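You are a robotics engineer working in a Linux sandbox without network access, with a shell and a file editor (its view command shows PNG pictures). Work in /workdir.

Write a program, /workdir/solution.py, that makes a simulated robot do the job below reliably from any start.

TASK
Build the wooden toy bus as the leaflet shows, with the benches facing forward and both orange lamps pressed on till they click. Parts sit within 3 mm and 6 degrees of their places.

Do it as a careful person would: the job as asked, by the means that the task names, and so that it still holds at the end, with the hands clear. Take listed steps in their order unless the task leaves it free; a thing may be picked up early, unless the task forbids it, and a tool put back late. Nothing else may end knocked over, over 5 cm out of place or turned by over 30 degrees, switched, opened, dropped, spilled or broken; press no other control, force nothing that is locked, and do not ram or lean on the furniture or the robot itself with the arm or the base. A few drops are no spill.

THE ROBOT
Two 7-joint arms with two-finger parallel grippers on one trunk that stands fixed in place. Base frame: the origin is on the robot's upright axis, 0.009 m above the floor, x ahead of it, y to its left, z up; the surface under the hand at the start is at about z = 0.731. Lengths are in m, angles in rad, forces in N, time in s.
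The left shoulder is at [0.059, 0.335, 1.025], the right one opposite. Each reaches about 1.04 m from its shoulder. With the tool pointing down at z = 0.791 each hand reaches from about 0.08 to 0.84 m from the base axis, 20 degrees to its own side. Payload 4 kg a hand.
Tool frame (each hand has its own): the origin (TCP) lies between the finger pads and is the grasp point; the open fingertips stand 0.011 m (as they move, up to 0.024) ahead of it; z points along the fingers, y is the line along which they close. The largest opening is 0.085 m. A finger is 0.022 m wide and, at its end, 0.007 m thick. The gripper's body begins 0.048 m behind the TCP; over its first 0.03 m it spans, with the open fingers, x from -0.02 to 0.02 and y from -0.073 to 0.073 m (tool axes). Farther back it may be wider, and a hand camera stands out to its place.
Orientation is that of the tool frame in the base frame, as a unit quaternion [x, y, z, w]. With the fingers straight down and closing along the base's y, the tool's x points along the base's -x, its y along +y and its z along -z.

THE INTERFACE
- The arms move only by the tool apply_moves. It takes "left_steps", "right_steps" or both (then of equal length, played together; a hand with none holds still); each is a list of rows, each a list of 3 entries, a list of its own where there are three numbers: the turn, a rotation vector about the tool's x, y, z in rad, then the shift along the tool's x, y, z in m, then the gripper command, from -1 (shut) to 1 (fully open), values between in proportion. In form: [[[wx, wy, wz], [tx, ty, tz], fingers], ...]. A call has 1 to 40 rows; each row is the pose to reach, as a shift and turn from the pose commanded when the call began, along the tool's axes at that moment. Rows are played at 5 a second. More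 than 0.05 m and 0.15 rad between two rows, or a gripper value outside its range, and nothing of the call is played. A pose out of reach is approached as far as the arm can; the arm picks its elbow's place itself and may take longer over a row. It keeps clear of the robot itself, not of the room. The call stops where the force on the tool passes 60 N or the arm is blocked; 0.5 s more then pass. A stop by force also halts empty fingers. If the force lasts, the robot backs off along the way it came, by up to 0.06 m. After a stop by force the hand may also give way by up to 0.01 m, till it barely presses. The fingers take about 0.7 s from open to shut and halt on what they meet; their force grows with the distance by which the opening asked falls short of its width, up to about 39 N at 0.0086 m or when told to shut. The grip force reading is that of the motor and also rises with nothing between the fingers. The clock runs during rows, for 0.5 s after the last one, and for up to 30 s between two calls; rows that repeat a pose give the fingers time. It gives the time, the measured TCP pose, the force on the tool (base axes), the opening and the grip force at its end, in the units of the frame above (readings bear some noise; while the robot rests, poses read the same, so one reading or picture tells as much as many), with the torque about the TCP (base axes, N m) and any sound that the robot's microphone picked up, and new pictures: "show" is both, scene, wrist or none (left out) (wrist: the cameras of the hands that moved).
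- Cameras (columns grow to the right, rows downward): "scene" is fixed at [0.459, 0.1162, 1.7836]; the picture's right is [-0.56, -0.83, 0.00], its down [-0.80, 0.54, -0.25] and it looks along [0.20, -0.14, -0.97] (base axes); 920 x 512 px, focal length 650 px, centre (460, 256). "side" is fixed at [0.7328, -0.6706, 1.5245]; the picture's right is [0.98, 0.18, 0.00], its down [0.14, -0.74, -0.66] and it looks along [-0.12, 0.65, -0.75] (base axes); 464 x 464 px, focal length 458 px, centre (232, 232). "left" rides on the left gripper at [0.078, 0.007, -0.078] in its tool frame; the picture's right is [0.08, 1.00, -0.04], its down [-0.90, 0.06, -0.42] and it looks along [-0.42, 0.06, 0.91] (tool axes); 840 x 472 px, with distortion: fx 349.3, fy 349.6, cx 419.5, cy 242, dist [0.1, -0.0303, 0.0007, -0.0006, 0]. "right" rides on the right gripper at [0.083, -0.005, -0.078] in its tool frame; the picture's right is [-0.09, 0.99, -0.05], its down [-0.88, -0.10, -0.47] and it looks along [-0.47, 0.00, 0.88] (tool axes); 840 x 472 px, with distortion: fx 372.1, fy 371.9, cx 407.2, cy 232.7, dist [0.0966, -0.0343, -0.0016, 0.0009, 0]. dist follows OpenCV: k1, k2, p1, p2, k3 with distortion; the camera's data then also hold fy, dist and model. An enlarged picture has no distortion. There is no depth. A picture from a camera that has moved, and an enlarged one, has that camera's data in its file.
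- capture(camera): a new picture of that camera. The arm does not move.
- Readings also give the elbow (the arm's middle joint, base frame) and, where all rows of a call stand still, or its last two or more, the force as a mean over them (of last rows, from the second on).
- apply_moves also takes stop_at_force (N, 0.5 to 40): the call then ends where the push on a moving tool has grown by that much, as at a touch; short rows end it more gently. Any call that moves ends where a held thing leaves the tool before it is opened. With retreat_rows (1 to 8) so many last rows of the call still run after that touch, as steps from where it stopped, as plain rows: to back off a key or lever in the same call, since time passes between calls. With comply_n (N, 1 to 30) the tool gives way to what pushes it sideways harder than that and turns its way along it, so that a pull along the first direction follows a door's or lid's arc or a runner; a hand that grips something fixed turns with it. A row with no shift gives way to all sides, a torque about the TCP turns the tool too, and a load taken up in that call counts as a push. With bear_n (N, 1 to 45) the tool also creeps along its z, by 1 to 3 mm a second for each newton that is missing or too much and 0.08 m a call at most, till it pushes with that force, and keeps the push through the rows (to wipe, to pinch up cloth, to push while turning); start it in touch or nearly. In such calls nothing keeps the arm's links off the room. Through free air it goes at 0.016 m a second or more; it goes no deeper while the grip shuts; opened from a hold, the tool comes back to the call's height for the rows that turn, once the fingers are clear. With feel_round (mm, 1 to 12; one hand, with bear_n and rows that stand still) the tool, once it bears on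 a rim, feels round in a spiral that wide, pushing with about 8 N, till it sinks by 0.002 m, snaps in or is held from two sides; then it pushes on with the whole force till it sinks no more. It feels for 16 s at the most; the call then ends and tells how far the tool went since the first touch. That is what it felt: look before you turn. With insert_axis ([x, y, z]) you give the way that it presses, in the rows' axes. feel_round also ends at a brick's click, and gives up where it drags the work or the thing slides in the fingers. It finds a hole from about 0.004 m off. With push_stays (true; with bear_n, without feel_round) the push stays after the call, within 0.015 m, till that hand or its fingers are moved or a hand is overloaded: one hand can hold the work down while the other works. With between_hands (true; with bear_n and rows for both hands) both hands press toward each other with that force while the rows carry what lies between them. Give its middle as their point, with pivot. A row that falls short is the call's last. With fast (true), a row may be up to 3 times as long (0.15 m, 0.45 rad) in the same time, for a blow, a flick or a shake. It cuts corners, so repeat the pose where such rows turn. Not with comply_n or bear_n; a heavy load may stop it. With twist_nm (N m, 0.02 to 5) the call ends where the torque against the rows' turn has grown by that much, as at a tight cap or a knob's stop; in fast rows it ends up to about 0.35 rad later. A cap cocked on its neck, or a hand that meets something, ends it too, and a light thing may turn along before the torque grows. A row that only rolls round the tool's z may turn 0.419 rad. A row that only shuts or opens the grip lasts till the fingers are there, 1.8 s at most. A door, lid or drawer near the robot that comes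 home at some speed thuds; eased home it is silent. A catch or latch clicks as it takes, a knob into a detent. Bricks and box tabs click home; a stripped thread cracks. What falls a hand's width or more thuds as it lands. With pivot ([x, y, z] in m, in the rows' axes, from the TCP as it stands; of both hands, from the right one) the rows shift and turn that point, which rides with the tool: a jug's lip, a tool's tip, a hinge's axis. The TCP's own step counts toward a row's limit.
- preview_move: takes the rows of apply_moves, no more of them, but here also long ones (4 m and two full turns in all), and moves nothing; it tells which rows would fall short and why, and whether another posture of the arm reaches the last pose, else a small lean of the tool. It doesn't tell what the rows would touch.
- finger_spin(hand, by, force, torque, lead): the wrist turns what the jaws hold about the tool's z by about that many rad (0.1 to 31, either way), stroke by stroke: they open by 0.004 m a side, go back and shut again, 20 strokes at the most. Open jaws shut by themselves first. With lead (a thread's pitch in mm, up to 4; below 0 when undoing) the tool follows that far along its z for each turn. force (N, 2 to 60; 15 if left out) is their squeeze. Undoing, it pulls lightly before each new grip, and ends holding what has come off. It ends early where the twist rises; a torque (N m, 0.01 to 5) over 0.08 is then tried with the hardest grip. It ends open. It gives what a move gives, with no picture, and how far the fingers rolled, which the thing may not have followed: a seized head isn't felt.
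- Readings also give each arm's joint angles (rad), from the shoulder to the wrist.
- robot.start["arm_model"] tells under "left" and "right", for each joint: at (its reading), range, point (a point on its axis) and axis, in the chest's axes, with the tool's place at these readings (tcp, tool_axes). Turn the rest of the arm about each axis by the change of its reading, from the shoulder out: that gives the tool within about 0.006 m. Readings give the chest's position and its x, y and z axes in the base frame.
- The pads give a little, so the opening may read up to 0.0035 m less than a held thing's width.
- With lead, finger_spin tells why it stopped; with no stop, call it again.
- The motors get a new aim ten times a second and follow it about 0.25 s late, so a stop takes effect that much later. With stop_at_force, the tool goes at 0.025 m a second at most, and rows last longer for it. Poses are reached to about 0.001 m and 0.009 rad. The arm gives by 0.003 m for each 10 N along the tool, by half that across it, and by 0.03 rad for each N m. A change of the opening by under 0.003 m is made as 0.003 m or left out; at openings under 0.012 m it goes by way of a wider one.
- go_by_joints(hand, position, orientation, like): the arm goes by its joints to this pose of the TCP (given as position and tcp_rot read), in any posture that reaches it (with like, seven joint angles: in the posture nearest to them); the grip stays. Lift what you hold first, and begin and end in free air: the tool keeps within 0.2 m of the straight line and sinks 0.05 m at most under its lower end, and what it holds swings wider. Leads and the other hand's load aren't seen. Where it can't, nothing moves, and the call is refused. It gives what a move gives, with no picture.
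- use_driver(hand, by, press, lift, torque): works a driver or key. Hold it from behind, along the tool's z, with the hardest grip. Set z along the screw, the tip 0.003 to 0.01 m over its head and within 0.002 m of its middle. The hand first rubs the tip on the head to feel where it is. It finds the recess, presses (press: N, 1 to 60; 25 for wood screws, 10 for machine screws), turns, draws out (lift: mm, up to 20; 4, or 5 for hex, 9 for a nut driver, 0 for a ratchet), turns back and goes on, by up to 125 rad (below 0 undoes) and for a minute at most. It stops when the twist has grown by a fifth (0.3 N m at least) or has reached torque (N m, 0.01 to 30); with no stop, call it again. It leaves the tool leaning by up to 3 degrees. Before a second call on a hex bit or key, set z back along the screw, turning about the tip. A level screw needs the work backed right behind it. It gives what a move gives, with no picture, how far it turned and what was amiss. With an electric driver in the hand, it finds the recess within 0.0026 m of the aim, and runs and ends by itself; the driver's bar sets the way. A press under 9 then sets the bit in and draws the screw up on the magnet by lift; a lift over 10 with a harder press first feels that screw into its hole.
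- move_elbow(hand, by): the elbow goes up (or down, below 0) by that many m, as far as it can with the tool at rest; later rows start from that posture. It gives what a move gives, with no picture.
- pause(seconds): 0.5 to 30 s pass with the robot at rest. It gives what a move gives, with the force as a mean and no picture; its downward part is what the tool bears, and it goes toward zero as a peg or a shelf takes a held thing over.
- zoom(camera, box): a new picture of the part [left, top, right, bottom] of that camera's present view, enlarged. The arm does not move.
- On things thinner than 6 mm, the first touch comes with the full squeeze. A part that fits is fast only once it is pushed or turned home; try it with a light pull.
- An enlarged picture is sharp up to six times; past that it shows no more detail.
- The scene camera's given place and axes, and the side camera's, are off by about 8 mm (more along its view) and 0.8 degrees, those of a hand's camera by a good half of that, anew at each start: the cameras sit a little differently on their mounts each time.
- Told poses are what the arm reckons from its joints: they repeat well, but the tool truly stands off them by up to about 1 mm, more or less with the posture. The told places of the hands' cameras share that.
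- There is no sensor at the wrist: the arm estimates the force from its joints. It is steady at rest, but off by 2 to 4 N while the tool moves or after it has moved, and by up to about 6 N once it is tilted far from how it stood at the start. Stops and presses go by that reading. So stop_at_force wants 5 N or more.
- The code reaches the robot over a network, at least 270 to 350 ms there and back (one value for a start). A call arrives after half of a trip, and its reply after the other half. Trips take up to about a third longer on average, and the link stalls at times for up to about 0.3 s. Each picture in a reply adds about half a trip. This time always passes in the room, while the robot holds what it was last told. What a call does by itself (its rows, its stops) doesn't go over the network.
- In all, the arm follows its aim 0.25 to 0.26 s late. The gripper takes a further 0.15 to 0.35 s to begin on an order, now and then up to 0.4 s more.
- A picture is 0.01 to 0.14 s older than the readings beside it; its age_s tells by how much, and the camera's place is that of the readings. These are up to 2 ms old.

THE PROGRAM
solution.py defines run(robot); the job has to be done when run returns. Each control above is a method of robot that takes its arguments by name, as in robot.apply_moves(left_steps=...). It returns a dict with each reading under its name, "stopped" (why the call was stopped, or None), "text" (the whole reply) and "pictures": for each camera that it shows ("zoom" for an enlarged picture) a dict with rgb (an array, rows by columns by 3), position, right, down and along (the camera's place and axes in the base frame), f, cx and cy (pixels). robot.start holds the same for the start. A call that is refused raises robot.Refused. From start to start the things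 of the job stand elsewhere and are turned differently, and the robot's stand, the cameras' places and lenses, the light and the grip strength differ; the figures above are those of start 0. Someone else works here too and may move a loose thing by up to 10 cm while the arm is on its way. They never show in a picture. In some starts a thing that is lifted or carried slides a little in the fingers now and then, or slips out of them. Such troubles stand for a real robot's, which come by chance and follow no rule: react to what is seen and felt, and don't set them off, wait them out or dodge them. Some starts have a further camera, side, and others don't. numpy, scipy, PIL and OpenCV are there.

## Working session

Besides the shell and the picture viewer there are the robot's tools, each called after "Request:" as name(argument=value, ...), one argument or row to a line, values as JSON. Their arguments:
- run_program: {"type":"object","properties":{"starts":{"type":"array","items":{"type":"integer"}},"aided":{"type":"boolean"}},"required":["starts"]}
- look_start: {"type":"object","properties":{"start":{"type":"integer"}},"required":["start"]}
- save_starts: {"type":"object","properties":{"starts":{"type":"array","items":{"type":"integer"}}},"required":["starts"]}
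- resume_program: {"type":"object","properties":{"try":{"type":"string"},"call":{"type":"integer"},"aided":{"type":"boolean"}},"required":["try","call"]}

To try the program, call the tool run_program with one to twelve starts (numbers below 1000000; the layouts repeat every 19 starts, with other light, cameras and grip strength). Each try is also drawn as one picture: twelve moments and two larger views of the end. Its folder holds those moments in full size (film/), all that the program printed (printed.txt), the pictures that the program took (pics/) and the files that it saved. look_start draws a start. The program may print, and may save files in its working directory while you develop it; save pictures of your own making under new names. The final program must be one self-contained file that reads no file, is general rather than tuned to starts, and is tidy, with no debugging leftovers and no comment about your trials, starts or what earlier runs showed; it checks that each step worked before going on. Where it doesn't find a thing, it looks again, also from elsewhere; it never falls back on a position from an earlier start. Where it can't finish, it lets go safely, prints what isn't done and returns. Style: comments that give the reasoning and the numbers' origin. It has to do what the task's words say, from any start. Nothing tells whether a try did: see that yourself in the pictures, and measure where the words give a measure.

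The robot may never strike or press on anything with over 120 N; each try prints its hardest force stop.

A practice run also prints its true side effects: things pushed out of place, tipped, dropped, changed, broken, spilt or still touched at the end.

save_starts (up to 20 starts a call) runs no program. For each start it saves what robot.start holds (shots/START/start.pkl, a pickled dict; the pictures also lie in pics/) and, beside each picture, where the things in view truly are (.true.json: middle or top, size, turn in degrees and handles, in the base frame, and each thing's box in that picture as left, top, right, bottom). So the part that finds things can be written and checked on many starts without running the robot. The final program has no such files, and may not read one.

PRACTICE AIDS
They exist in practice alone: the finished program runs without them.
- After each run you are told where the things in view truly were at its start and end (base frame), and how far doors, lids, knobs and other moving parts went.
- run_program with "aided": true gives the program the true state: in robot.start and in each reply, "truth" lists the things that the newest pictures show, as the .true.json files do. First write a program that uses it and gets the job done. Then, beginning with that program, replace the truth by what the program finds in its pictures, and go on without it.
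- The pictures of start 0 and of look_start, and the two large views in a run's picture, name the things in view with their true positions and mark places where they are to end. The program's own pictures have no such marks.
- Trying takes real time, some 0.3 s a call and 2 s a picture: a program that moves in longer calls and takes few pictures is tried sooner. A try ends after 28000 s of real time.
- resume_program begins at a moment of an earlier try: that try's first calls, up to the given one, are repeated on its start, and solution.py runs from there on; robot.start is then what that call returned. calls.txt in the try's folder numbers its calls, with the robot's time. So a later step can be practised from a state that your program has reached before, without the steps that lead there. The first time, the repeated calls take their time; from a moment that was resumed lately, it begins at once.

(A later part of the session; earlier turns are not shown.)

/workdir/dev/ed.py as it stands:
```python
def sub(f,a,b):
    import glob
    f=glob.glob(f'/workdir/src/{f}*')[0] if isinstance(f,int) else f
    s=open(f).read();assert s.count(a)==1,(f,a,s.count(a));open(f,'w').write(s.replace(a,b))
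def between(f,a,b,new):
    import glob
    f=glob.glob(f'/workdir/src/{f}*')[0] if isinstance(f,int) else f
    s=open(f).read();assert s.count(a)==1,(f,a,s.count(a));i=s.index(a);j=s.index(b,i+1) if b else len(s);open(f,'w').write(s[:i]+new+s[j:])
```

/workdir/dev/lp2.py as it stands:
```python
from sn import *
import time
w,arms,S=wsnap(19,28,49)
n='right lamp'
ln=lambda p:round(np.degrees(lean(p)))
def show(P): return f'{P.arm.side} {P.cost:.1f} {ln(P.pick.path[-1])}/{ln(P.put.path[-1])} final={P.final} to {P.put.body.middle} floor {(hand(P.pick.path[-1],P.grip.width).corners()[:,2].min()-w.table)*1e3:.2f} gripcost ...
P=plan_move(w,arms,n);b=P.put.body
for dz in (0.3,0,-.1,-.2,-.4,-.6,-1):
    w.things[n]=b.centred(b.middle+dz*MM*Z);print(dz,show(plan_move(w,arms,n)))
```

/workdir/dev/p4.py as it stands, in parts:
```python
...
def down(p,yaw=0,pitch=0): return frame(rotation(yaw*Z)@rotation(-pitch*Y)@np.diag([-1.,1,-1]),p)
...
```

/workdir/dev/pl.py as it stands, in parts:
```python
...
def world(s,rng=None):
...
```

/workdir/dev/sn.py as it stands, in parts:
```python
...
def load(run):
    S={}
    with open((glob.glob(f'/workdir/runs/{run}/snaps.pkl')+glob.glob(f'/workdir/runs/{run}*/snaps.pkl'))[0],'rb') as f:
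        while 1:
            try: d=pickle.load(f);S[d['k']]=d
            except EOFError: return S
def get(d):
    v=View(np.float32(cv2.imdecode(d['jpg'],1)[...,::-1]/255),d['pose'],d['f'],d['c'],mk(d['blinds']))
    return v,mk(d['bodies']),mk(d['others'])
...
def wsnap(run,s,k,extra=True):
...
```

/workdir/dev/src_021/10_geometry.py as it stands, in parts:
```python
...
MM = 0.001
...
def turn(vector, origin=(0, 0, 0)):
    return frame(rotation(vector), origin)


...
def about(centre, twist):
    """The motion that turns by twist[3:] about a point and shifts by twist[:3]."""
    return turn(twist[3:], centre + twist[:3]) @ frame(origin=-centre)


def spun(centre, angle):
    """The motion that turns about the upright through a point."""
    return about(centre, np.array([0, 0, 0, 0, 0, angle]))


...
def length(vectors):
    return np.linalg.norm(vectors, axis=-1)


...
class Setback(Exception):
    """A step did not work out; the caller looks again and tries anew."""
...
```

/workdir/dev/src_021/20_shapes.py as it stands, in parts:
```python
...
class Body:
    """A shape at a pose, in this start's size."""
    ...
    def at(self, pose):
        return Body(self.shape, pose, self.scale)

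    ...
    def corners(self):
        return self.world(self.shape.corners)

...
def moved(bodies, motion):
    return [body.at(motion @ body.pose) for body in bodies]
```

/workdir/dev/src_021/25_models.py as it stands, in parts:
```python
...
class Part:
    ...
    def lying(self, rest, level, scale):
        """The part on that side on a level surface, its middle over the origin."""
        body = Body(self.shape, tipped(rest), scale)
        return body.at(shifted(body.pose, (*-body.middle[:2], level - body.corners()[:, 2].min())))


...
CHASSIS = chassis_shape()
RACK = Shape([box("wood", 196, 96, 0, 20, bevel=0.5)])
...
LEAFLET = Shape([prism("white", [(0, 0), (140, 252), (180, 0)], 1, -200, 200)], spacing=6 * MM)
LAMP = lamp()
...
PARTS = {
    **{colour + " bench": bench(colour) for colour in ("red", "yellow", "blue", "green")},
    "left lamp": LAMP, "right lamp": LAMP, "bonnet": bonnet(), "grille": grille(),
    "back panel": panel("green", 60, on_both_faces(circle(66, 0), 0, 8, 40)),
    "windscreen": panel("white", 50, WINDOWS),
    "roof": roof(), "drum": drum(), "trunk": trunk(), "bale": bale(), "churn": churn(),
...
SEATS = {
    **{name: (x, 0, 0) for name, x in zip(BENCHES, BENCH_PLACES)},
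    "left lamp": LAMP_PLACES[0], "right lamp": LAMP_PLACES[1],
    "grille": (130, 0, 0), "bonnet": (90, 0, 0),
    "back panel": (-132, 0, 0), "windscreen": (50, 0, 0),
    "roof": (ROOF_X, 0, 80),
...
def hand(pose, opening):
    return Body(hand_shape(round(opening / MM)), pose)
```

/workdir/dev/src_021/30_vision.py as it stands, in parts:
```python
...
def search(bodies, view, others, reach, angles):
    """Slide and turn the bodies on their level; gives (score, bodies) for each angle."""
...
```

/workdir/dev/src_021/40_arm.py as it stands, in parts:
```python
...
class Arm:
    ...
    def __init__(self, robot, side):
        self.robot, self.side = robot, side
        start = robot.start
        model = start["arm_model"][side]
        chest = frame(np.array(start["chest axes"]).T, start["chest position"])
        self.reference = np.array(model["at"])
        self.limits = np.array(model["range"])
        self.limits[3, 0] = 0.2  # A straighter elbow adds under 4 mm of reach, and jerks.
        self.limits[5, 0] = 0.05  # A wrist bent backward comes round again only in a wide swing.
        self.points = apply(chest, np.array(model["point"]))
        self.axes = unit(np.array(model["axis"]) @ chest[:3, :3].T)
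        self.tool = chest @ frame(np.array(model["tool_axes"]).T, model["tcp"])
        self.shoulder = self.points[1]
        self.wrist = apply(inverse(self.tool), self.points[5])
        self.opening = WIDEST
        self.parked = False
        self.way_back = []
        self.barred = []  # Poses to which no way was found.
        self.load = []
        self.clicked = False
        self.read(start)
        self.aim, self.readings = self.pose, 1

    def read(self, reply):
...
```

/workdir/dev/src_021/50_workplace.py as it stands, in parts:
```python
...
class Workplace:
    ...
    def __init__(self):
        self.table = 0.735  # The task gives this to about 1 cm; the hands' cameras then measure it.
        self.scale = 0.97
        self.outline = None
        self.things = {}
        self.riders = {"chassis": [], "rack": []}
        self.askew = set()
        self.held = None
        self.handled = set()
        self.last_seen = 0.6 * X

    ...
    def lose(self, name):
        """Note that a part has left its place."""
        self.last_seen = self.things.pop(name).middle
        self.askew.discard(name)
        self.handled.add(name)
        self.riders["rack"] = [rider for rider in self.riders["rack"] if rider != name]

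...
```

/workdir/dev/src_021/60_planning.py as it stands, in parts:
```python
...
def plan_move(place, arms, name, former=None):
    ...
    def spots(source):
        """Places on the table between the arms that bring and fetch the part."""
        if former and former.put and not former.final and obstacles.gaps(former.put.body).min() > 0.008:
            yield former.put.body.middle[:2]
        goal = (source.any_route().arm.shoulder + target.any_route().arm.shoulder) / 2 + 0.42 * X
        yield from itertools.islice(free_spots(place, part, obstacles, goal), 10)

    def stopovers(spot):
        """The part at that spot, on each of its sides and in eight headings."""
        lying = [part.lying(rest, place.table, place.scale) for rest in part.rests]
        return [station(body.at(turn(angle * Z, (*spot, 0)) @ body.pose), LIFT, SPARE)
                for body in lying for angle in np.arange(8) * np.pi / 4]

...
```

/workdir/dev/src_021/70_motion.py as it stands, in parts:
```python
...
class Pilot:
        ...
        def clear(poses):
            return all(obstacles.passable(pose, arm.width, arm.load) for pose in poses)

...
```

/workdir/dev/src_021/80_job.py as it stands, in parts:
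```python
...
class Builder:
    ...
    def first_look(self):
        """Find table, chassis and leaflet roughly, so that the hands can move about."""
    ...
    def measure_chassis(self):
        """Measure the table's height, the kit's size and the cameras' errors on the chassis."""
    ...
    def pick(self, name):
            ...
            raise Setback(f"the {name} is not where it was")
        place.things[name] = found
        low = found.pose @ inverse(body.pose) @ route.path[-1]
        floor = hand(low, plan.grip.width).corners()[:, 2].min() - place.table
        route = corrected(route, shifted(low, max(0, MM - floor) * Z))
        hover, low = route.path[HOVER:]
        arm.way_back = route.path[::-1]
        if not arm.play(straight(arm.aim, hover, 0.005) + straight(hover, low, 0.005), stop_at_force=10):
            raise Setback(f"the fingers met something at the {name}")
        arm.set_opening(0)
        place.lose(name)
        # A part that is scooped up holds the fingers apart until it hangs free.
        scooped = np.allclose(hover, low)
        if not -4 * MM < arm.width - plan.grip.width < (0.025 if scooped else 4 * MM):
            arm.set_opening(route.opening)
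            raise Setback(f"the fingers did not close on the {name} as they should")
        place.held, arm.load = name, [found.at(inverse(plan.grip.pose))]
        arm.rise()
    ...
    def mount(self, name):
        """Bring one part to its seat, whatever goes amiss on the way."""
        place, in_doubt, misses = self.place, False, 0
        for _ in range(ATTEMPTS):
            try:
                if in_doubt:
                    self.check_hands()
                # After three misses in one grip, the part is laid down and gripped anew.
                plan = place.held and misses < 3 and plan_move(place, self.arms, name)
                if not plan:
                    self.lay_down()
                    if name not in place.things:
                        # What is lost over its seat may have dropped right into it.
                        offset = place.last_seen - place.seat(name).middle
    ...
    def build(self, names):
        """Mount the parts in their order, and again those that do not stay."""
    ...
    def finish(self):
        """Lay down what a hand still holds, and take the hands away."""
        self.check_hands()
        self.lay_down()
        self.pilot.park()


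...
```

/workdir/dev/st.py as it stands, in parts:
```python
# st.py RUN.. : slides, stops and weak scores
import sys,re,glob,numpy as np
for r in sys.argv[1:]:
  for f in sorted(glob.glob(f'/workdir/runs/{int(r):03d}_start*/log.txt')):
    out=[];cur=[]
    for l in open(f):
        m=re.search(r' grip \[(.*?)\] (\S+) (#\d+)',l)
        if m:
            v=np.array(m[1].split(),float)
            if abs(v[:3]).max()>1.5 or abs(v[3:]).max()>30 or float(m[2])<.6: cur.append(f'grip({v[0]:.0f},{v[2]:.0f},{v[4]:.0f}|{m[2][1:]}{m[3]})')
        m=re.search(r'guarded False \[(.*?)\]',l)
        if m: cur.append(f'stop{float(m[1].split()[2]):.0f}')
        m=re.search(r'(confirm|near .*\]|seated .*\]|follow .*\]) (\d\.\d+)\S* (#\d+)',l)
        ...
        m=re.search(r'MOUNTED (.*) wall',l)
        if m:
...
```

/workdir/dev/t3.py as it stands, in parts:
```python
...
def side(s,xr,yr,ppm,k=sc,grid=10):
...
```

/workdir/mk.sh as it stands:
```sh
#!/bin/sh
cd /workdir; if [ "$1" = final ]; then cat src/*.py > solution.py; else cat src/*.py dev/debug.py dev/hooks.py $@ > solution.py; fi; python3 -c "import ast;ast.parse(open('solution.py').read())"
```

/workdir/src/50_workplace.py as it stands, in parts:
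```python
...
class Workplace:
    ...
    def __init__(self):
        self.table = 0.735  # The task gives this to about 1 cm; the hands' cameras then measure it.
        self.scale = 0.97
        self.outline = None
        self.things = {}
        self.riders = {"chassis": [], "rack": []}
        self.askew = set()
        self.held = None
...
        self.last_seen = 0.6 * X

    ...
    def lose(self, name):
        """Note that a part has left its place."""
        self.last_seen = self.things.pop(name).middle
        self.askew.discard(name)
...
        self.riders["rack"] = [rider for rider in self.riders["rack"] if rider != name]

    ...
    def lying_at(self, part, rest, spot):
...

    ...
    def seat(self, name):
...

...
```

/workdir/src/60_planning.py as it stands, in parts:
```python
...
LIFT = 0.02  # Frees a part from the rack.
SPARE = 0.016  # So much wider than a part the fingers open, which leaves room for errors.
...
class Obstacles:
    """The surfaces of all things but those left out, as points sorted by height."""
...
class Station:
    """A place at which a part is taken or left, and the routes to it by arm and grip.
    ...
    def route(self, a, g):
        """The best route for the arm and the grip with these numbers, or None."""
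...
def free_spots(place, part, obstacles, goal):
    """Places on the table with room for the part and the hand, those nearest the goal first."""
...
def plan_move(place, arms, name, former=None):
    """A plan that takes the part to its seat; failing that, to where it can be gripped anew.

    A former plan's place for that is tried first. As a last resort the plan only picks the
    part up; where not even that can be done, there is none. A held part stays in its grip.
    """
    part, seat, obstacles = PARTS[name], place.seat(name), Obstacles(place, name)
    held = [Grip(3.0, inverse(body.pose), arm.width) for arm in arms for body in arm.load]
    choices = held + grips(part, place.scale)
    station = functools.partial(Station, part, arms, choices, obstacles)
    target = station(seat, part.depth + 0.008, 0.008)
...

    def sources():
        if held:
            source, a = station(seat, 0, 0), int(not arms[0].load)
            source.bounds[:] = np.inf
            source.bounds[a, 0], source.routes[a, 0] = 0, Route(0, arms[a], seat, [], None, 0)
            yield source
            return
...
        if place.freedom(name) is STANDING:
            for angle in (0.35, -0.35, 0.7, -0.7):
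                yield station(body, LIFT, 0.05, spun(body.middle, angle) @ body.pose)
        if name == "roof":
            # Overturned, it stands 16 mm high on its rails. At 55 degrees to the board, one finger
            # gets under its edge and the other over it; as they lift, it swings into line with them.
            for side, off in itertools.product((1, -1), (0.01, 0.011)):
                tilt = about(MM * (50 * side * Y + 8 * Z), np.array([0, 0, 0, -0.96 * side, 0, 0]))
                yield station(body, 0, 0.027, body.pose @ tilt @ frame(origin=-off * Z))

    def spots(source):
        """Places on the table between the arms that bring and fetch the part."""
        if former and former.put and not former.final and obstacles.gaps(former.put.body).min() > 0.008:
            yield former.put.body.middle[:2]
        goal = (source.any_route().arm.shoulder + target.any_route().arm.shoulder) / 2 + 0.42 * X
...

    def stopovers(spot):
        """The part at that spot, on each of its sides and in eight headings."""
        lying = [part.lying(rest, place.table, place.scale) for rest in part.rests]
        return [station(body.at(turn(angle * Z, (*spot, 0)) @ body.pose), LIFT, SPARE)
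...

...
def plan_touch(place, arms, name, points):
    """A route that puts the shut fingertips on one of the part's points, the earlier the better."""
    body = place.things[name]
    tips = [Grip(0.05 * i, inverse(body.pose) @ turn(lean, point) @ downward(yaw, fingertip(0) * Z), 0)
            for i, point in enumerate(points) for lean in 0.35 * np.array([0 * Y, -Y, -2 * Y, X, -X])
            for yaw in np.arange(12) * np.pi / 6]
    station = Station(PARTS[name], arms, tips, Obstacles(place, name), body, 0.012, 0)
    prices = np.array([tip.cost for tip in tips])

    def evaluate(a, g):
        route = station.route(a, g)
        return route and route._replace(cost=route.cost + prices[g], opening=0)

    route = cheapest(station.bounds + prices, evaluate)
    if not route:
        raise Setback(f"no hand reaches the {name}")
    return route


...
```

View /tmp/o.png

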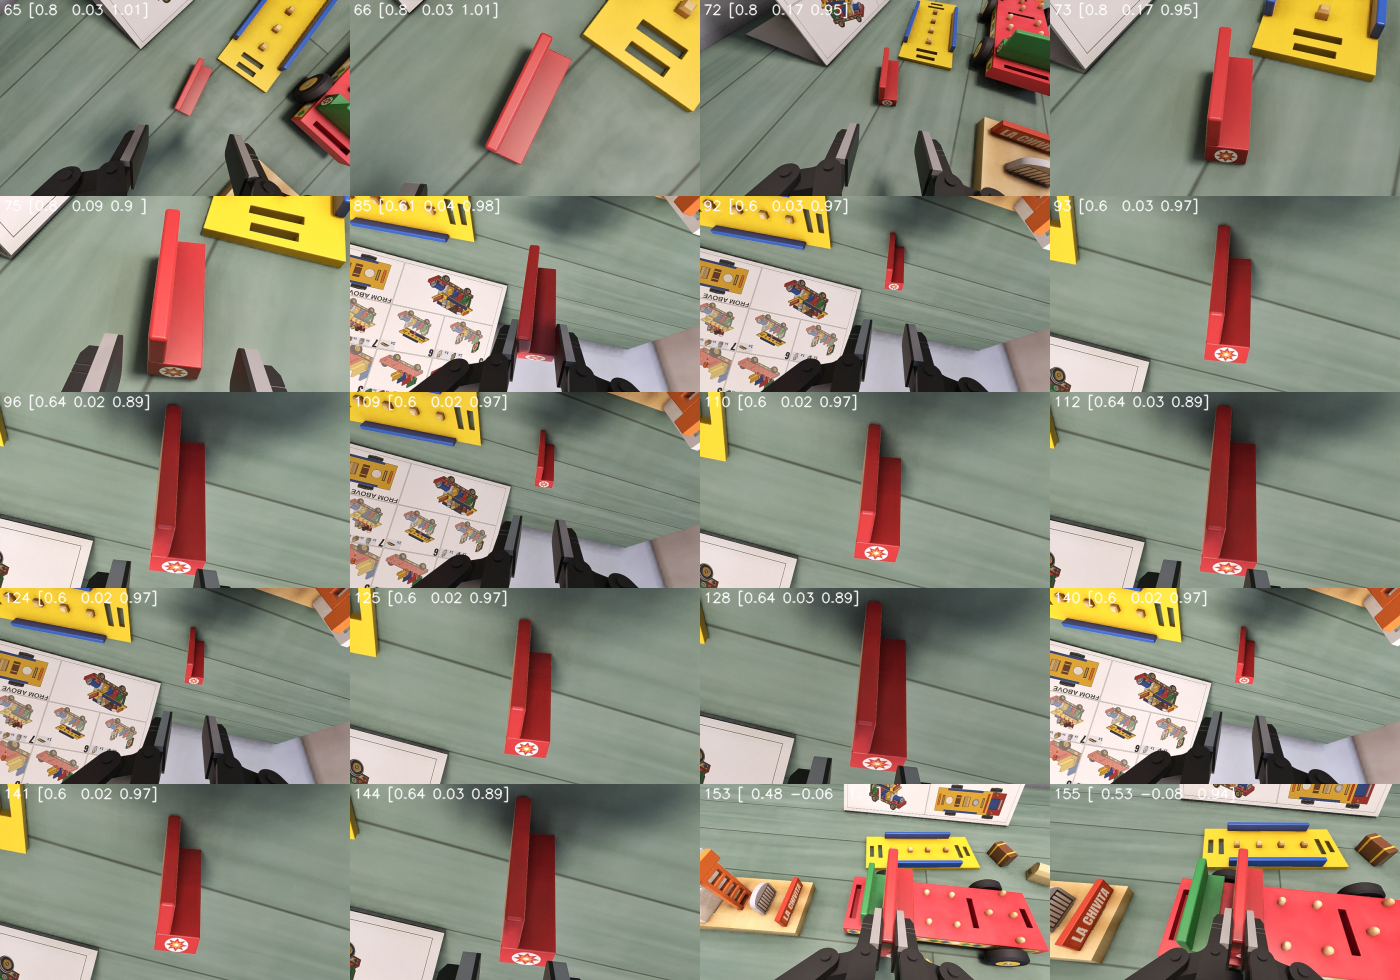

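```bash
cd /workdir && grep -h -B3 "fingers met" runs/0{13,17,18,19,20}_start*/log.txt 2>/dev/null | grep -E "guarded|met" | cut -c1-120 | head -30
python3 - <<'E'
exec(open('dev/ed.py').read())
sub(50,'self.handled = set()','self.handled = collections.Counter()')
sub(50,'self.handled.add(name)','self.handled[name] += 1')
sub(60,'''        body = place.things[name]
        yield station(body, max(LIFT, target.lift - length(body.middle - seat.middle)), SPARE)
''','''        # Seen a hair too low, a part must not lose the grip for which it was laid down.
        body, lenient = place.things[name], Obstacles(place, name)
        lenient.table -= np.clip(place.table - body.corners()[:, 2].min(), 0, MM) + 0.2 * MM
        lift = max(LIFT, target.lift - length(body.middle - seat.middle))
        yield Station(part, arms, choices, lenient, body, lift, SPARE)
''')
sub(60,'''        yield from itertools.islice(free_spots(place, part, obstacles, goal), 10)
''','''        yield from itertools.islice(free_spots(place, part, obstacles, goal), futile, futile + 10)
''')
sub(60,'''for body in lying for angle in np.arange(8) * np.pi / 4]''','''for body in lying for angle in np.arange(8) * np.pi / 4 + 0.3 * futile]''')
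sub(60,'''    target = station(seat, part.depth + 0.008, 0.008)
''','''    target = station(seat, part.depth + 0.008, 0.008)
    futile = place.handled[name] // 3  # After three moves in vain, other places and headings are tried.
''')
E
grep -n "handled" src/*.py; timeout 500 python3 dev/lp2.py; python3 dev/st.py 020 2>&1 | head -30
```

```text
[1066 3075]   guarded False [ 0.7  0.4 15.   3.8  5.5  0.9] [-0.5, 0.8, 4.0]
Looking again: the fingers met something at the sign.
[1080 3107]   guarded False [ 0.3  0.8 13.1  2.6  3.5 -0.3] [1.1, -0.2, 2.6]
Looking again: the fingers met something at the sign.
[1100 3158]   guarded False [ 0.8  0.1  7.4 -5.9 -0.5 -0.4] [-2.6, 0.8, 0.1]
Looking again: the fingers met something at the sign.
[1114 3193]   guarded False [ 0.1  0.5  6.2 -2.3  7.2 -6.1] [-1.1, 0.3, -0.2]
Looking again: the fingers met something at the sign.
[1128 3228]   guarded False [-0.4  0.6  6.7 -1.   6.3 -0.5] [-1.7, 0.8, -0.4]
Looking again: the fingers met something at the sign.
[1142 3265]   guarded False [ 0.3  1.5  4.9  4.4  8.  -1.4] [-1.2, -0.1, -0.8]
Looking again: the fingers met something at the sign.
src/25_models.py:62:    """A kind of part: its shape, and how it is handled.
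src/50_workplace.py:28:        self.handled = collections.Counter()
src/50_workplace.py:51:        self.handled[name] += 1
src/50_workplace.py:268:            for rest in part.rests if score < 0.8 or name in self.handled else ():
src/60_planning.py:245:    futile = place.handled[name] // 3  # After three moves in vain, other places and headings are tried.
0.3 right 0.1 0/0 final=True to [0.51 0.11 0.8 ] floor 46.35 gripcost 0
0 right 0.2 0/0 final=True to [0.51 0.11 0.8 ] floor 46.05 gripcost 0
-0.1 right 0.2 0/0 final=True to [0.51 0.11 0.8 ] floor 45.95 gripcost 0
-0.2 right 0.2 0/0 final=True to [0.51 0.11 0.8 ] floor 45.85 gripcost 0
-0.4 right 0.2 0/0 final=True to [0.51 0.11 0.8 ] floor 45.65 gripcost 0
-0.6 right 0.2 0/0 final=True to [0.51 0.11 0.8 ] floor 45.45 gripcost 0
-1 right 0.2 0/0 final=True to [0.51 0.11 0.8 ] floor 45.05 gripcost 0
20 blue bench: grip(-1,3,-3|.86#25) | left lamp: seated.44#54 | right lamp: seated.50#67 | back panel: seated.55#103 | roof: follow.57#124 | churn: seated.40#169 | ladder: follow.56#172 seated.55#180
400 left lamp: seated.42#54 | right lamp: seated.49#64 | roof: grip(-1,2,-2|.93#114) follow.48#117 | churn: seated.52#163 | ladder: grip(-1,-0,-68|.83#169) grip(-5,4,-337|.85#171) grip(2,-1,144|.82#173) grip(-3,-8,-147|.77#175) stop90 seated.56#191
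401 red bench: seated.52#31 | left lamp: seated.25#61 | right lamp: seated.40#71 | drum: grip(2,2,7|.68#134) seated.48#137 | bale: grip(-1,2,0|.73#152) grip(1,0,6|.44#154) | churn: seated.56#167
402 red bench: grip(-1,3,-14|.83#15) | left lamp: grip(-0,2,2|.93#50) seated.49#53 | right lamp: seated.36#66 | bonnet: grip(-1,4,-76|.89#82) | drum: seated.53#122 | bale: seated.55#151 | churn: seated.52#161 | ladder: seated.50#162
403 left lamp: seated.52#53 | right lamp: seated.56#63 | grille: grip(2,2,79|.92#69) | back panel: follow.57#87 grip(1,4,7|.79#90) | drum: seated.54#127 | trunk: grip(0,3,-3|.93#132)
404 left lamp: seated.41#61 | right lamp: seated.39#71 | ladder: seated.52#167
405 left lamp: seated.33#53 | right lamp: seated.32#66 | bonnet: seated.57#87 | drum: seated.42#131 | bale: seated.47#151 | churn: seated.55#161 | sign: grip(-2,6,-4|.78#180)
406 left lamp: seated.43#58 | right lamp: seated.42#68 | trunk: grip(-1,2,-8|.88#140) | churn: seated.53#163
410 green bench: grip(-0,3,3|.89#5) | red bench: stop6 | left lamp: seated.48#60 | right lamp: seated.53#73
411 left lamp: seated.29#53 | right lamp: seated.46#63 | bonnet: grip(-1,1,-37|.92#79) | ladder: grip(0,-5,-88|.85#180) stop92
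416 left lamp: grip(-3,3,-13|.88#46) seated.45#54 | right lamp: seated.52#67 | back panel: stop9 | drum: seated.56#123 | bale: seated.57#152 | ladder: follow.54#165
417 left lamp: seated.42#53 | right lamp: seated.47#63 | churn: seated.53#158
```

```bash
cd /workdir && python3 - <<'E'
exec(open('dev/ed.py').read())
sub(80,'''            raise Setback(f"the fingers met something at the {name}")
''','''            arm.barred.append(route.path[0])
            raise Setback(f"the fingers met something at the {name}")
''')
sub(40,'self.barred = []  # Poses to which no way was found.','self.barred = []  # The tops of routes that have proved blocked for the part at hand.')
sub(80,'''        place, in_doubt, misses = self.place, False, 0
''','''        place, in_doubt, misses = self.place, False, 0
        for arm in self.arms:
            arm.barred.clear()
''')
sub('dev/lp2.py','P=plan_move(w,arms,n);b=P.put.body','l=w.lying_at(LAMP,X,(.46,.02));b=l.at(spun(l.middle,np.pi-np.arctan2(l.pose[1,2],l.pose[0,2]))@l.pose)')
E
timeout 500 python3 dev/lp2.py
cat > dev/pn.py <<'E'
# planner chains with noisy re-measurement: python3 dev/pn.py REGEX REPS layouts
from pl import *
for s in map(int,sys.argv[3:]):
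    w,arms=world(s);rng=np.random.default_rng(s+100);out=[]
    for n in SEATS:
        if n in w.things and re.search(sys.argv[1],n):
            part=PARTS[n];home=w.things[n].middle;o=[]
            for rep in range(int(sys.argv[2])):
                rest=part.rests[0 if 'lamp' in n else rng.integers(len(part.rests))]
                spot=next(free_spots(w,part,Obstacles(w,n),home+rng.normal(size=3)*.1));b=part.lying(rest,w.table,w.scale)
                w.things[n]=b.at(turn(rng.uniform(0,6.3)*Z,(*spot,0))@b.pose);t=time.time();c='';w.handled.clear();dz=rng.uniform(-.8,.4)*MM
                for i in range(9):
                    b=w.things[n];w.things[n],=moved([b],about(b.middle,rng.normal(size=6)*[MM,MM,.1*MM,.002,.002,.03]+[0,0,dz,0,0,0]))
                    P=plan_move(w,arms,n)
                    if not P or not P.put: c+='X';break
                    c+=P.arm.side[0]
                    if P.final: break
                    w.lose(n);w.things[n]=P.put.body
                o.append(c+(f'{time.time()-t:.0f}' if time.time()-t>15 else ''))
            out.append(n.split()[0]+' '+','.join(o))
        w.things[n]=w.seat(n)
    print(s,round(w.scale,3),' | '.join(out),flush=True)
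E
(timeout 550 python3 dev/pn.py lamp 8 0 1 2 3 4 5 6 7 8 > /tmp/a.txt &  timeout 550 python3 dev/pn.py lamp 8 9 10 11 12 13 14 15 16 17 18 > /tmp/b.txt; wait); cat /tmp/a.txt /tmp/b.txt
```

```text
0.3 right 2.9 30/60 final=True to [0.51 0.11 0.8 ] floor 1.32 gripcost 0.5
0 right 2.9 30/60 final=True to [0.51 0.11 0.8 ] floor 1.02 gripcost 0.5
-0.1 right 2.9 30/60 final=True to [0.51 0.11 0.8 ] floor 0.92 gripcost 0.5
-0.2 right 2.9 30/60 final=True to [0.51 0.11 0.8 ] floor 0.82 gripcost 0.5
-0.4 right 2.9 30/60 final=True to [0.51 0.11 0.8 ] floor 0.62 gripcost 0.5
-0.6 right 2.9 30/60 final=True to [0.51 0.11 0.8 ] floor 0.42 gripcost 0.5
-1 right 2.9 30/60 final=True to [0.51 0.11 0.8 ] floor 0.02 gripcost 0.5
0 0.948 left r,r,r,r,r,r,r,l | right rr,rr,r,rr,r,rr,r,r
1 0.951 left r,rr,r,r,rr,r,r,rr | right r,r,r,r,r,r,r,r
2 0.983 left r,r,rl,r,r,r,r,r | right r,r,r,rr,r,r,rr,rr
3 0.923 left r,rr,r,rr,r,r,rr,r | right r,r,r,r,rr,rr,r,r
4 1.0 left rr,r,r,r,rr,r,rl,r | right rr,r,rr,r,rl,r,r,r
5 0.944 left r,rl,r,r,rl,r,rl,rr | right r,r,r,r,r,lr,rr,r
6 0.934 left rr,r,l,rr,rr,r,rr,rr | right r,r,r,r,r,lr,r,lr
7 0.997 left r,r,rr,r,rr,r,r,r | right r,r,r,l,lr,rr,rr,rl
8 0.99 left r,rl,rr,rr,rl,r,rr,r | right rr,rr,r,r,rr,rr,r,rl
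9 0.948 left r,r,ll,l,r,r,r,r | right r,r,r,rr,r,r,rr,rr
10 0.941 left r,r,lr,rl,rr,r,r,rr | right r,r,r,rr,r,r,rr,rr
11 0.923 left r,l,r,rl,r,r,rl,rl | right r,r,r,rr,r,r,r,r
12 0.969 left rr,rr,rr,rr,rr,r,rr,rr | right r,r,r,r,r,rr,r,r
13 0.972 left r,l,rl,rr,r,r,r,r | right r,r,r,r,l,ll,r,lr
14 0.951 left r,r,r,lr,r,r,rl,rr | right r,rr,r,rlr,r,lr,rr,r
15 0.979 left rl,rr,r,rl,r,r,r,rr | right rr,r,rl,rl,r,r,rr,r
16 0.93 left r,r,r,r,r,r,r,r | right rr,r,rr,r,r,r,rr,rr
17 0.944 left l,r,l,r,r,l,r,r | right r,r,r,r,r,rl,r,r
18 0.927 left r,r,rl,rl,r,r,r,r | right r,r,r,r,r,r,r,r
```

```bash
cd /workdir && (timeout 560 python3 dev/pn.py 'red b|bonnet|drum|trunk|bale|churn' 3 0 3 4 5 8 > /tmp/a.txt &  timeout 560 python3 dev/pn.py 'red b|bonnet|drum|trunk|bale|churn' 3 9 12 14 16 18 > /tmp/b.txt; wait); cat /tmp/a.txt /tmp/b.txt
cat > dev/calonly.py <<'E'
def _run(robot):
    b=Builder(robot);b.first_look();b.measure_chassis();P=b.place
    pickle.dump(dict(cams={c.name:(c.mount,c.gain) for c in(b.scene,*b.cameras.values())},table=P.table,scale=P.scale,outline=P.outline,start={k:v for k,v in robot.start.items() if k in('arm_model',)}),open('cal.pkl','wb'))
E
./mk.sh dev/calonly.py
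```

```text
0 0.948 red l,ll,l | bonnet lr,l,lr | drum r,ll,l | trunk lr,l,r | bale r,rl,r | churn rr,r,rr
3 0.923 red ll,r,ll | bonnet rr,r,r | drum r,r,r | trunk rr,r,rl | bale r,rr,rrr | churn rr,rr,rr
4 1.0 red l,lll,ll | bonnet rr,l,lr | drum r,r,r | trunk l,r,rr | bale rr,r,rr | churn rr,rr,rr
5 0.944 red lr,lr,r | bonnet rr,lr,l | drum r,r,rl | trunk lr,r,lr | bale rr,rr,rrr | churn r,lr,r
8 0.99 red r,rr,r | bonnet ll,ll,lll | drum l,r,rl | trunk l,lr,rr | bale r,rrr,rrr | churn r,rr,r
9 0.948 red l,lll,ll | bonnet r,rr,r | drum rl,r,l | trunk rl,r,l | bale r,rrl,r | churn l,l,l
12 0.969 red lr,r,rr | bonnet llr,lr,l | drum r,r,r | trunk rr,rrr,r | bale r,r,r | churn r,rr,lr
14 0.951 red l,l,l | bonnet r,r,rl | drum rrl,l,lll | trunk rrl,lrlr21,r | bale rrl,l,l | churn l,rr,r
16 0.93 red lr,ll,l | bonnet lr,lr,l | drum r,r,r | trunk r,rr,rrr | bale rr,rr,r | churn r,rr,r
18 0.927 red ll,ll,l | bonnet ll,lrr,llr | drum r,rll,rll | trunk lr,l,r | bale lr,lr,r | churn r,r,rr
```

Request:
run_program(
  starts=[410],
  aided=true,
)

```text
start 410: the program ran to its end; ended at 75 s after 19 calls; force stops 0; side effects: none; picture: runs/022_start410/film.png
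truly, at the start (base frame, m): toy bus chassis middle [0.593, 0.059, 0.771], turned -80.0 degrees; green toy bench middle [0.559, -0.262, 0.758], turned -84.0 degrees; red toy bench middle [0.435, 0.369, 0.758], turned 114.0 degrees; blue toy bench middle [0.479, 0.24, 0.758], turned 124.0 degrees; yellow toy bench middle [0.478, 0.14, 0.758], turned -142.0 degrees; blue toy bonnet middle [0.842, 0.369, 0.753], turned -39.0 degrees; green back panel middle [0.578, 0.444, 0.791], turned -162.0 degrees; white windscreen frame middle [0.59, 0.407, 0.791], turned -162.0 degrees; orange toy ladder middle [0.602, 0.37, 0.794], turned -162.0 degrees; silver toy grille middle [0.614, 0.333, 0.767], turned -162.0 degrees; red roof sign middle [0.626, 0.296, 0.763], turned -162.0 degrees; yellow toy roof middle [0.746, 0.044, 0.747], turned -83.0 degrees; red toy drum middle [0.773, -0.269, 0.752], turned -169.0 degrees; brown toy trunk middle [0.605, -0.121, 0.752], turned 90.0 degrees; toy coffee bale middle [0.478, -0.024, 0.754], turned -99.0 degrees; silver toy churn middle [0.814, -0.156, 0.757], turned -102.0 degrees
truly, at the end (base frame, m): toy bus chassis middle [0.593, 0.059, 0.771], turned -80.0 degrees; green toy bench middle [0.559, -0.262, 0.758], turned -84.0 degrees; red toy bench middle [0.435, 0.369, 0.758], turned 114.0 degrees; blue toy bench middle [0.479, 0.24, 0.758], turned 124.0 degrees; yellow toy bench middle [0.478, 0.14, 0.758], turned -142.0 degrees; blue toy bonnet middle [0.842, 0.369, 0.753], turned -39.0 degrees; green back panel middle [0.578, 0.444, 0.791], turned -162.0 degrees; white windscreen frame middle [0.59, 0.407, 0.791], turned -162.0 degrees; orange toy ladder middle [0.602, 0.37, 0.794], turned -162.0 degrees; silver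 toy grille middle [0.614, 0.333, 0.767], turned -162.0 degrees; red roof sign middle [0.626, 0.296, 0.763], turned -162.0 degrees; yellow toy roof middle [0.746, 0.044, 0.747], turned -83.0 degrees; red toy drum middle [0.773, -0.269, 0.752], turned -169.0 degrees; brown toy trunk middle [0.605, -0.121, 0.752], turned 90.0 degrees; toy coffee bale middle [0.478, -0.024, 0.754], turned -99.0 degrees; silver toy churn middle [0.814, -0.156, 0.757], turned -102.0 degrees
```

```bash
cd /workdir && cat > dev/mkres.py <<'E'
# python3 dev/mkres.py -> dev/resume.py : harness for resume_program on 020_start410 (roof overturned)
from sn import *
import base64
c=pickle.load(open('/workdir/runs/022_start410/cal.pkl','rb'))
w,arms,S=wsnap(20,410,135,extra=False)
c['things']={n:(b.pose,b.scale) for n,b in w.things.items()};c['riders']=w.riders
print(w.riders,w.table,c['table'])
open('/workdir/dev/resume.py','w').write(f'''
import base64
C=pickle.loads(base64.b64decode({base64.b64encode(pickle.dumps(c))!r}))
def _run(robot):
    st=dict(robot.start);st.update(C['start']);st['pictures']={{c:robot.capture(camera=c)['pictures'][c] for c in('scene','left','right')}};robot.start=st
    b=Builder(robot);P=b.place
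    for c in(b.scene,*b.cameras.values()): c.mount,c.gain=C['cams'][c.name]
    P.table,P.scale,P.outline,P.riders=C['table'],C['scale'],C['outline'],C['riders']
    for n,(p,s) in C['things'].items(): P.things[n]=Body({{'chassis':CHASSIS,'rack':RACK,'leaflet':LEAFLET}}.get(n) or PARTS[n].shape,p,s)
    for a in b.arms: a.opening=a.width;a.parked=True
    P.last_seen=np.array([.75,.05,.8]);P.handled['roof']=1
    try: b.build(list(SEATS)[:11])
    except Impasse as e: print('IMPASSE',e)
    b.finish()
''')
E
python3 dev/mkres.py && ./mk.sh dev/resume.py
```

```text
{'chassis': ['green bench', 'red bench', 'blue bench', 'yellow bench', 'left lamp', 'right lamp', 'grille', 'bonnet', 'back panel', 'windscreen'], 'rack': ['ladder', 'sign']} 0.7361855073514572 0.7362022399437755
```

Request:
resume_program(
  try="020_start410",
  call=480,
  aided=true,
)

```text
start 410: the program ran to its end; ended at 1331 s after 142 calls; force stops 0; side effects: none; picture: runs/023_start410/film.png
truly, at the start (base frame, m): toy bus chassis middle [0.593, 0.059, 0.771], turned -80.0 degrees; green toy bench middle [0.559, -0.262, 0.758], turned -84.0 degrees; red toy bench middle [0.435, 0.369, 0.758], turned 114.0 degrees; blue toy bench middle [0.479, 0.24, 0.758], turned 124.0 degrees; yellow toy bench middle [0.478, 0.14, 0.758], turned -142.0 degrees; blue toy bonnet middle [0.842, 0.369, 0.753], turned -39.0 degrees; green back panel middle [0.578, 0.444, 0.791], turned -162.0 degrees; white windscreen frame middle [0.59, 0.407, 0.791], turned -162.0 degrees; orange toy ladder middle [0.602, 0.37, 0.794], turned -162.0 degrees; silver toy grille middle [0.614, 0.333, 0.767], turned -162.0 degrees; red roof sign middle [0.626, 0.296, 0.763], turned -162.0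 degrees; yellow toy roof middle [0.746, 0.044, 0.747], turned -83.0 degrees; red toy drum middle [0.773, -0.269, 0.752], turned -169.0 degrees; brown toy trunk middle [0.605, -0.121, 0.752], turned 90.0 degrees; toy coffee bale middle [0.478, -0.024, 0.754], turned -99.0 degrees; silver toy churn middle [0.814, -0.156, 0.757], turned -102.0 degrees
truly, at the end (base frame, m): toy bus chassis middle [0.592, 0.065, 0.771], turned -80.0 degrees; green toy bench middle [0.576, 0.157, 0.798], turned -80.0 degrees; red toy bench middle [0.582, 0.121, 0.798], turned -81.0 degrees; blue toy bench middle [0.588, 0.085, 0.798], turned -80.0 degrees; yellow toy bench middle [0.595, 0.048, 0.798], turned -81.0 degrees; blue toy bonnet middle [0.606, -0.017, 0.794], turned -80.0 degrees; green back panel middle [0.571, 0.185, 0.814], turned -170.0 degrees; white windscreen frame middle [0.6, 0.019, 0.814], turned -170.0 degrees; orange toy ladder middle [0.602, 0.37, 0.794], turned -162.0 degrees; silver toy grille middle [0.612, -0.054, 0.79], turned -170.0 degrees; red roof sign middle [0.626, 0.297, 0.763], turned -162.0 degrees; yellow toy roof middle [0.586, 0.102, 0.862], turned -80.0 degrees; red toy drum middle [0.773, -0.269, 0.752], turned -169.0 degrees; brown toy trunk middle [0.605, -0.121, 0.752], turned 90.0 degrees; toy coffee bale middle [0.478, -0.024, 0.754], turned -99.0 degrees; silver toy churn middle [0.814, -0.156, 0.757], turned -102.0 degrees
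Looking again: the fingers did not close on the roof as they should.
Looking again: the left arm was stopped (stopped in row 11 (left hand): the held thing left the tool; the comm
Looking again: the fingers did not close on the roof as they should.
Looking again: the left arm was stopped (stopped in row 10 (left hand): the held thing left the tool; the comm
[139 1324] MOUNTED roof wall 1202 cpu 100
```

```bash
cd /workdir && grep -v "follow\|survey done" runs/023_start410/log.txt | cut -c1-165
```

```text
[14 1013] EXAMINE roof True flat [786.8 102.7 747.7] 1.01 [786.3 102.9 747.2] [0. 0. 1.] 7s true [786. 103. 747.] #3 #4 #5
[14 1013] plan roof left 5.1 w7 o34 lean 35/0 RELAY 5s
[18 1034]  confirm 0.99/0.99 #6
[18 1034] plan roof left 5.1 w7 o34 lean 35/0 RELAY 1s
[20 1041]  near [-0.2 -0.  -0.  -0.2 -0.6  0.4] 0.96 #7
[21 1044]   guarded True [-0.3  0.3  0.  -1.8 -1.3 -0.6] [-1.7, -1.7, 1.7]
[22 1046]   > apply_moves {} stopped in row 3 (left hand): the held thing left the tool; the commanded pose is now the measured one
Looking again: the fingers did not close on the roof as they should.
[36 1071] EXAMINE roof True flat [799.4  92.4 747.7] 0.99 [799.1  92.6 747.3] [0. 0. 1.] 6s true [798.  93. 747.] #10 #11 #12
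[36 1071] plan roof left 5.2 w7 o34 lean 35/0 RELAY 1s
[40 1087]  confirm 0.99/0.99 #13
[40 1087] plan roof left 5.2 w7 o34 lean 35/0 RELAY 1s
[46 1106]  confirm 0.87/0.87 #14
[46 1106] plan roof left 5.2 w7 o34 lean 35/0 RELAY 1s
[48 1112]  near [-0.1 -0.1  0.1  0.3 -1.  -0. ] 0.90 #15
[49 1115]   guarded True [-0.2 -0.4  0.1  5.3 -0.4 -2.5] [-1.9, 0.2, 1.3]
[51 1120]   > apply_moves {} stopped in row 11 (left hand): the held thing left the tool; the commanded pose is now the measured one
Looking again: the left arm was stopped (stopped in row 11 (left hand): the held thing left the tool; the commanded pose is now the measured one).
[59 1127] find roof 1.03 2s [758.3 164.6 747.1] #18
[65 1142] EXAMINE roof True flat [758.3 164.5 747.3] 1.02 [757.9 164.5 747.1] [0. 0. 1.] 7s true [757. 165. 747.] #19 #20 #21
[65 1142] plan roof left 5.4 w7 o34 lean 38/15 RELAY 1s
[69 1159]  confirm 0.99/0.99 #22
[69 1159] plan roof left 5.3 w7 o34 lean 38/15 RELAY 1s
[71 1166]  near [ 0.1 -0.  -0.3 -1.4 -0.3  0.1] 0.89 #23
[72 1169]   guarded True [ 0.5 -0.8 -0.1  3.1  2.6 -0.8] [-1.5, 0.0, -0.6]
Looking again: the fingers did not close on the roof as they should.
[81 1184] find roof 1.02 2s [765.2 158.4 747.1] #26
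[87 1200] EXAMINE roof True flat [765.2 158.4 747.3] 1.01 [764.9 158.4 747.1] [0. 0. 1.] 7s true [764. 158. 747.] #27 #28 #29
[87 1200] plan roof left 5.3 w7 o34 lean 35/0 RELAY 1s
[91 1216]  confirm 0.99/0.99 #30
[91 1216] plan roof left 5.2 w7 o34 lean 35/0 RELAY 1s
[96 1234]  confirm 0.99/0.99 #31
[96 1234] plan roof left 5.1 w7 o34 lean 35/0 RELAY 1s
[98 1241]  near [-0.1 -0.   0.   0.5 -0.5  1.1] 0.98 #32
[99 1244]   guarded True [-0.4  0.4  0.2 -1.5  2.4 -3.9] [0.3, -1.4, 0.6]
[101 1248]   > apply_moves {} stopped in row 10 (left hand): the held thing left the tool; the commanded pose is now the measured one
Looking again: the left arm was stopped (stopped in row 10 (left hand): the held thing left the tool; the commanded pose is now the measured one).
[109 1256] find roof 0.97 1s [765.7 164.2 747.2] #35
[115 1271] EXAMINE roof True flat [765.8 164.2 747.2] 0.95 [765.6 164.3 747.3] [ 0. -0. -1.] 7s true [765. 164. 747.] #36 #37 #38
[115 1271] plan roof left 0.4 w7 o23 lean 0/0  0s
[119 1288]  confirm 0.91/0.91 #39
[119 1288] plan roof left 0.2 w7 o23 lean 0/0  0s
[121 1294]  near [-0.3  0.   0.1  0.8 -0.7 -0.5] 0.91 #40
[122 1298]   guarded True [-0.2  0.4 -0.7 -1.5  0.6  0.4] [-0.8, -0.9, 0.9]
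[124 1302]  picked width 7.2 7.4
[127 1305]  grip [ 0.6 -0.2  0.1 -0.5  2.9  2.9] 0.96 #41
[132 1312]  grip [-0.2 -0.2 -0.1  0.9  0.7 -1.5] 0.94 #43
[133 1314]   guarded True [-0.1 -0.2 -0.1 -0.4 -1.7 -1.1] [-0.1, 1.1, 0.5]
[134 1315]   guarded True [-0.1 -0.2  0.1 -0.4 -1.7 -1.1] [0.0, 1.0, 0.6]
[135 1319]   guarded True [ 0.3 -0.1  0.4 -0.4 -1.7 -1.1] [-0.6, -0.5, 0.6]
[139 1324]  seated True [ 0.6 -0.5  0.4  2.6  4.7  0.4] 0.64/0.64 #45
[139 1324] MOUNTED roof wall 1202 cpu 100
[142 1329] REVIEW green_bench:0.11:0.75 red_bench:0.18:0.70 blue_bench:0.20:0.66 yellow_bench:0.21:0.71 left_lamp:0.81:0.92 right_lamp:0.81:0.86 grille:0.64:0.81 bon
```

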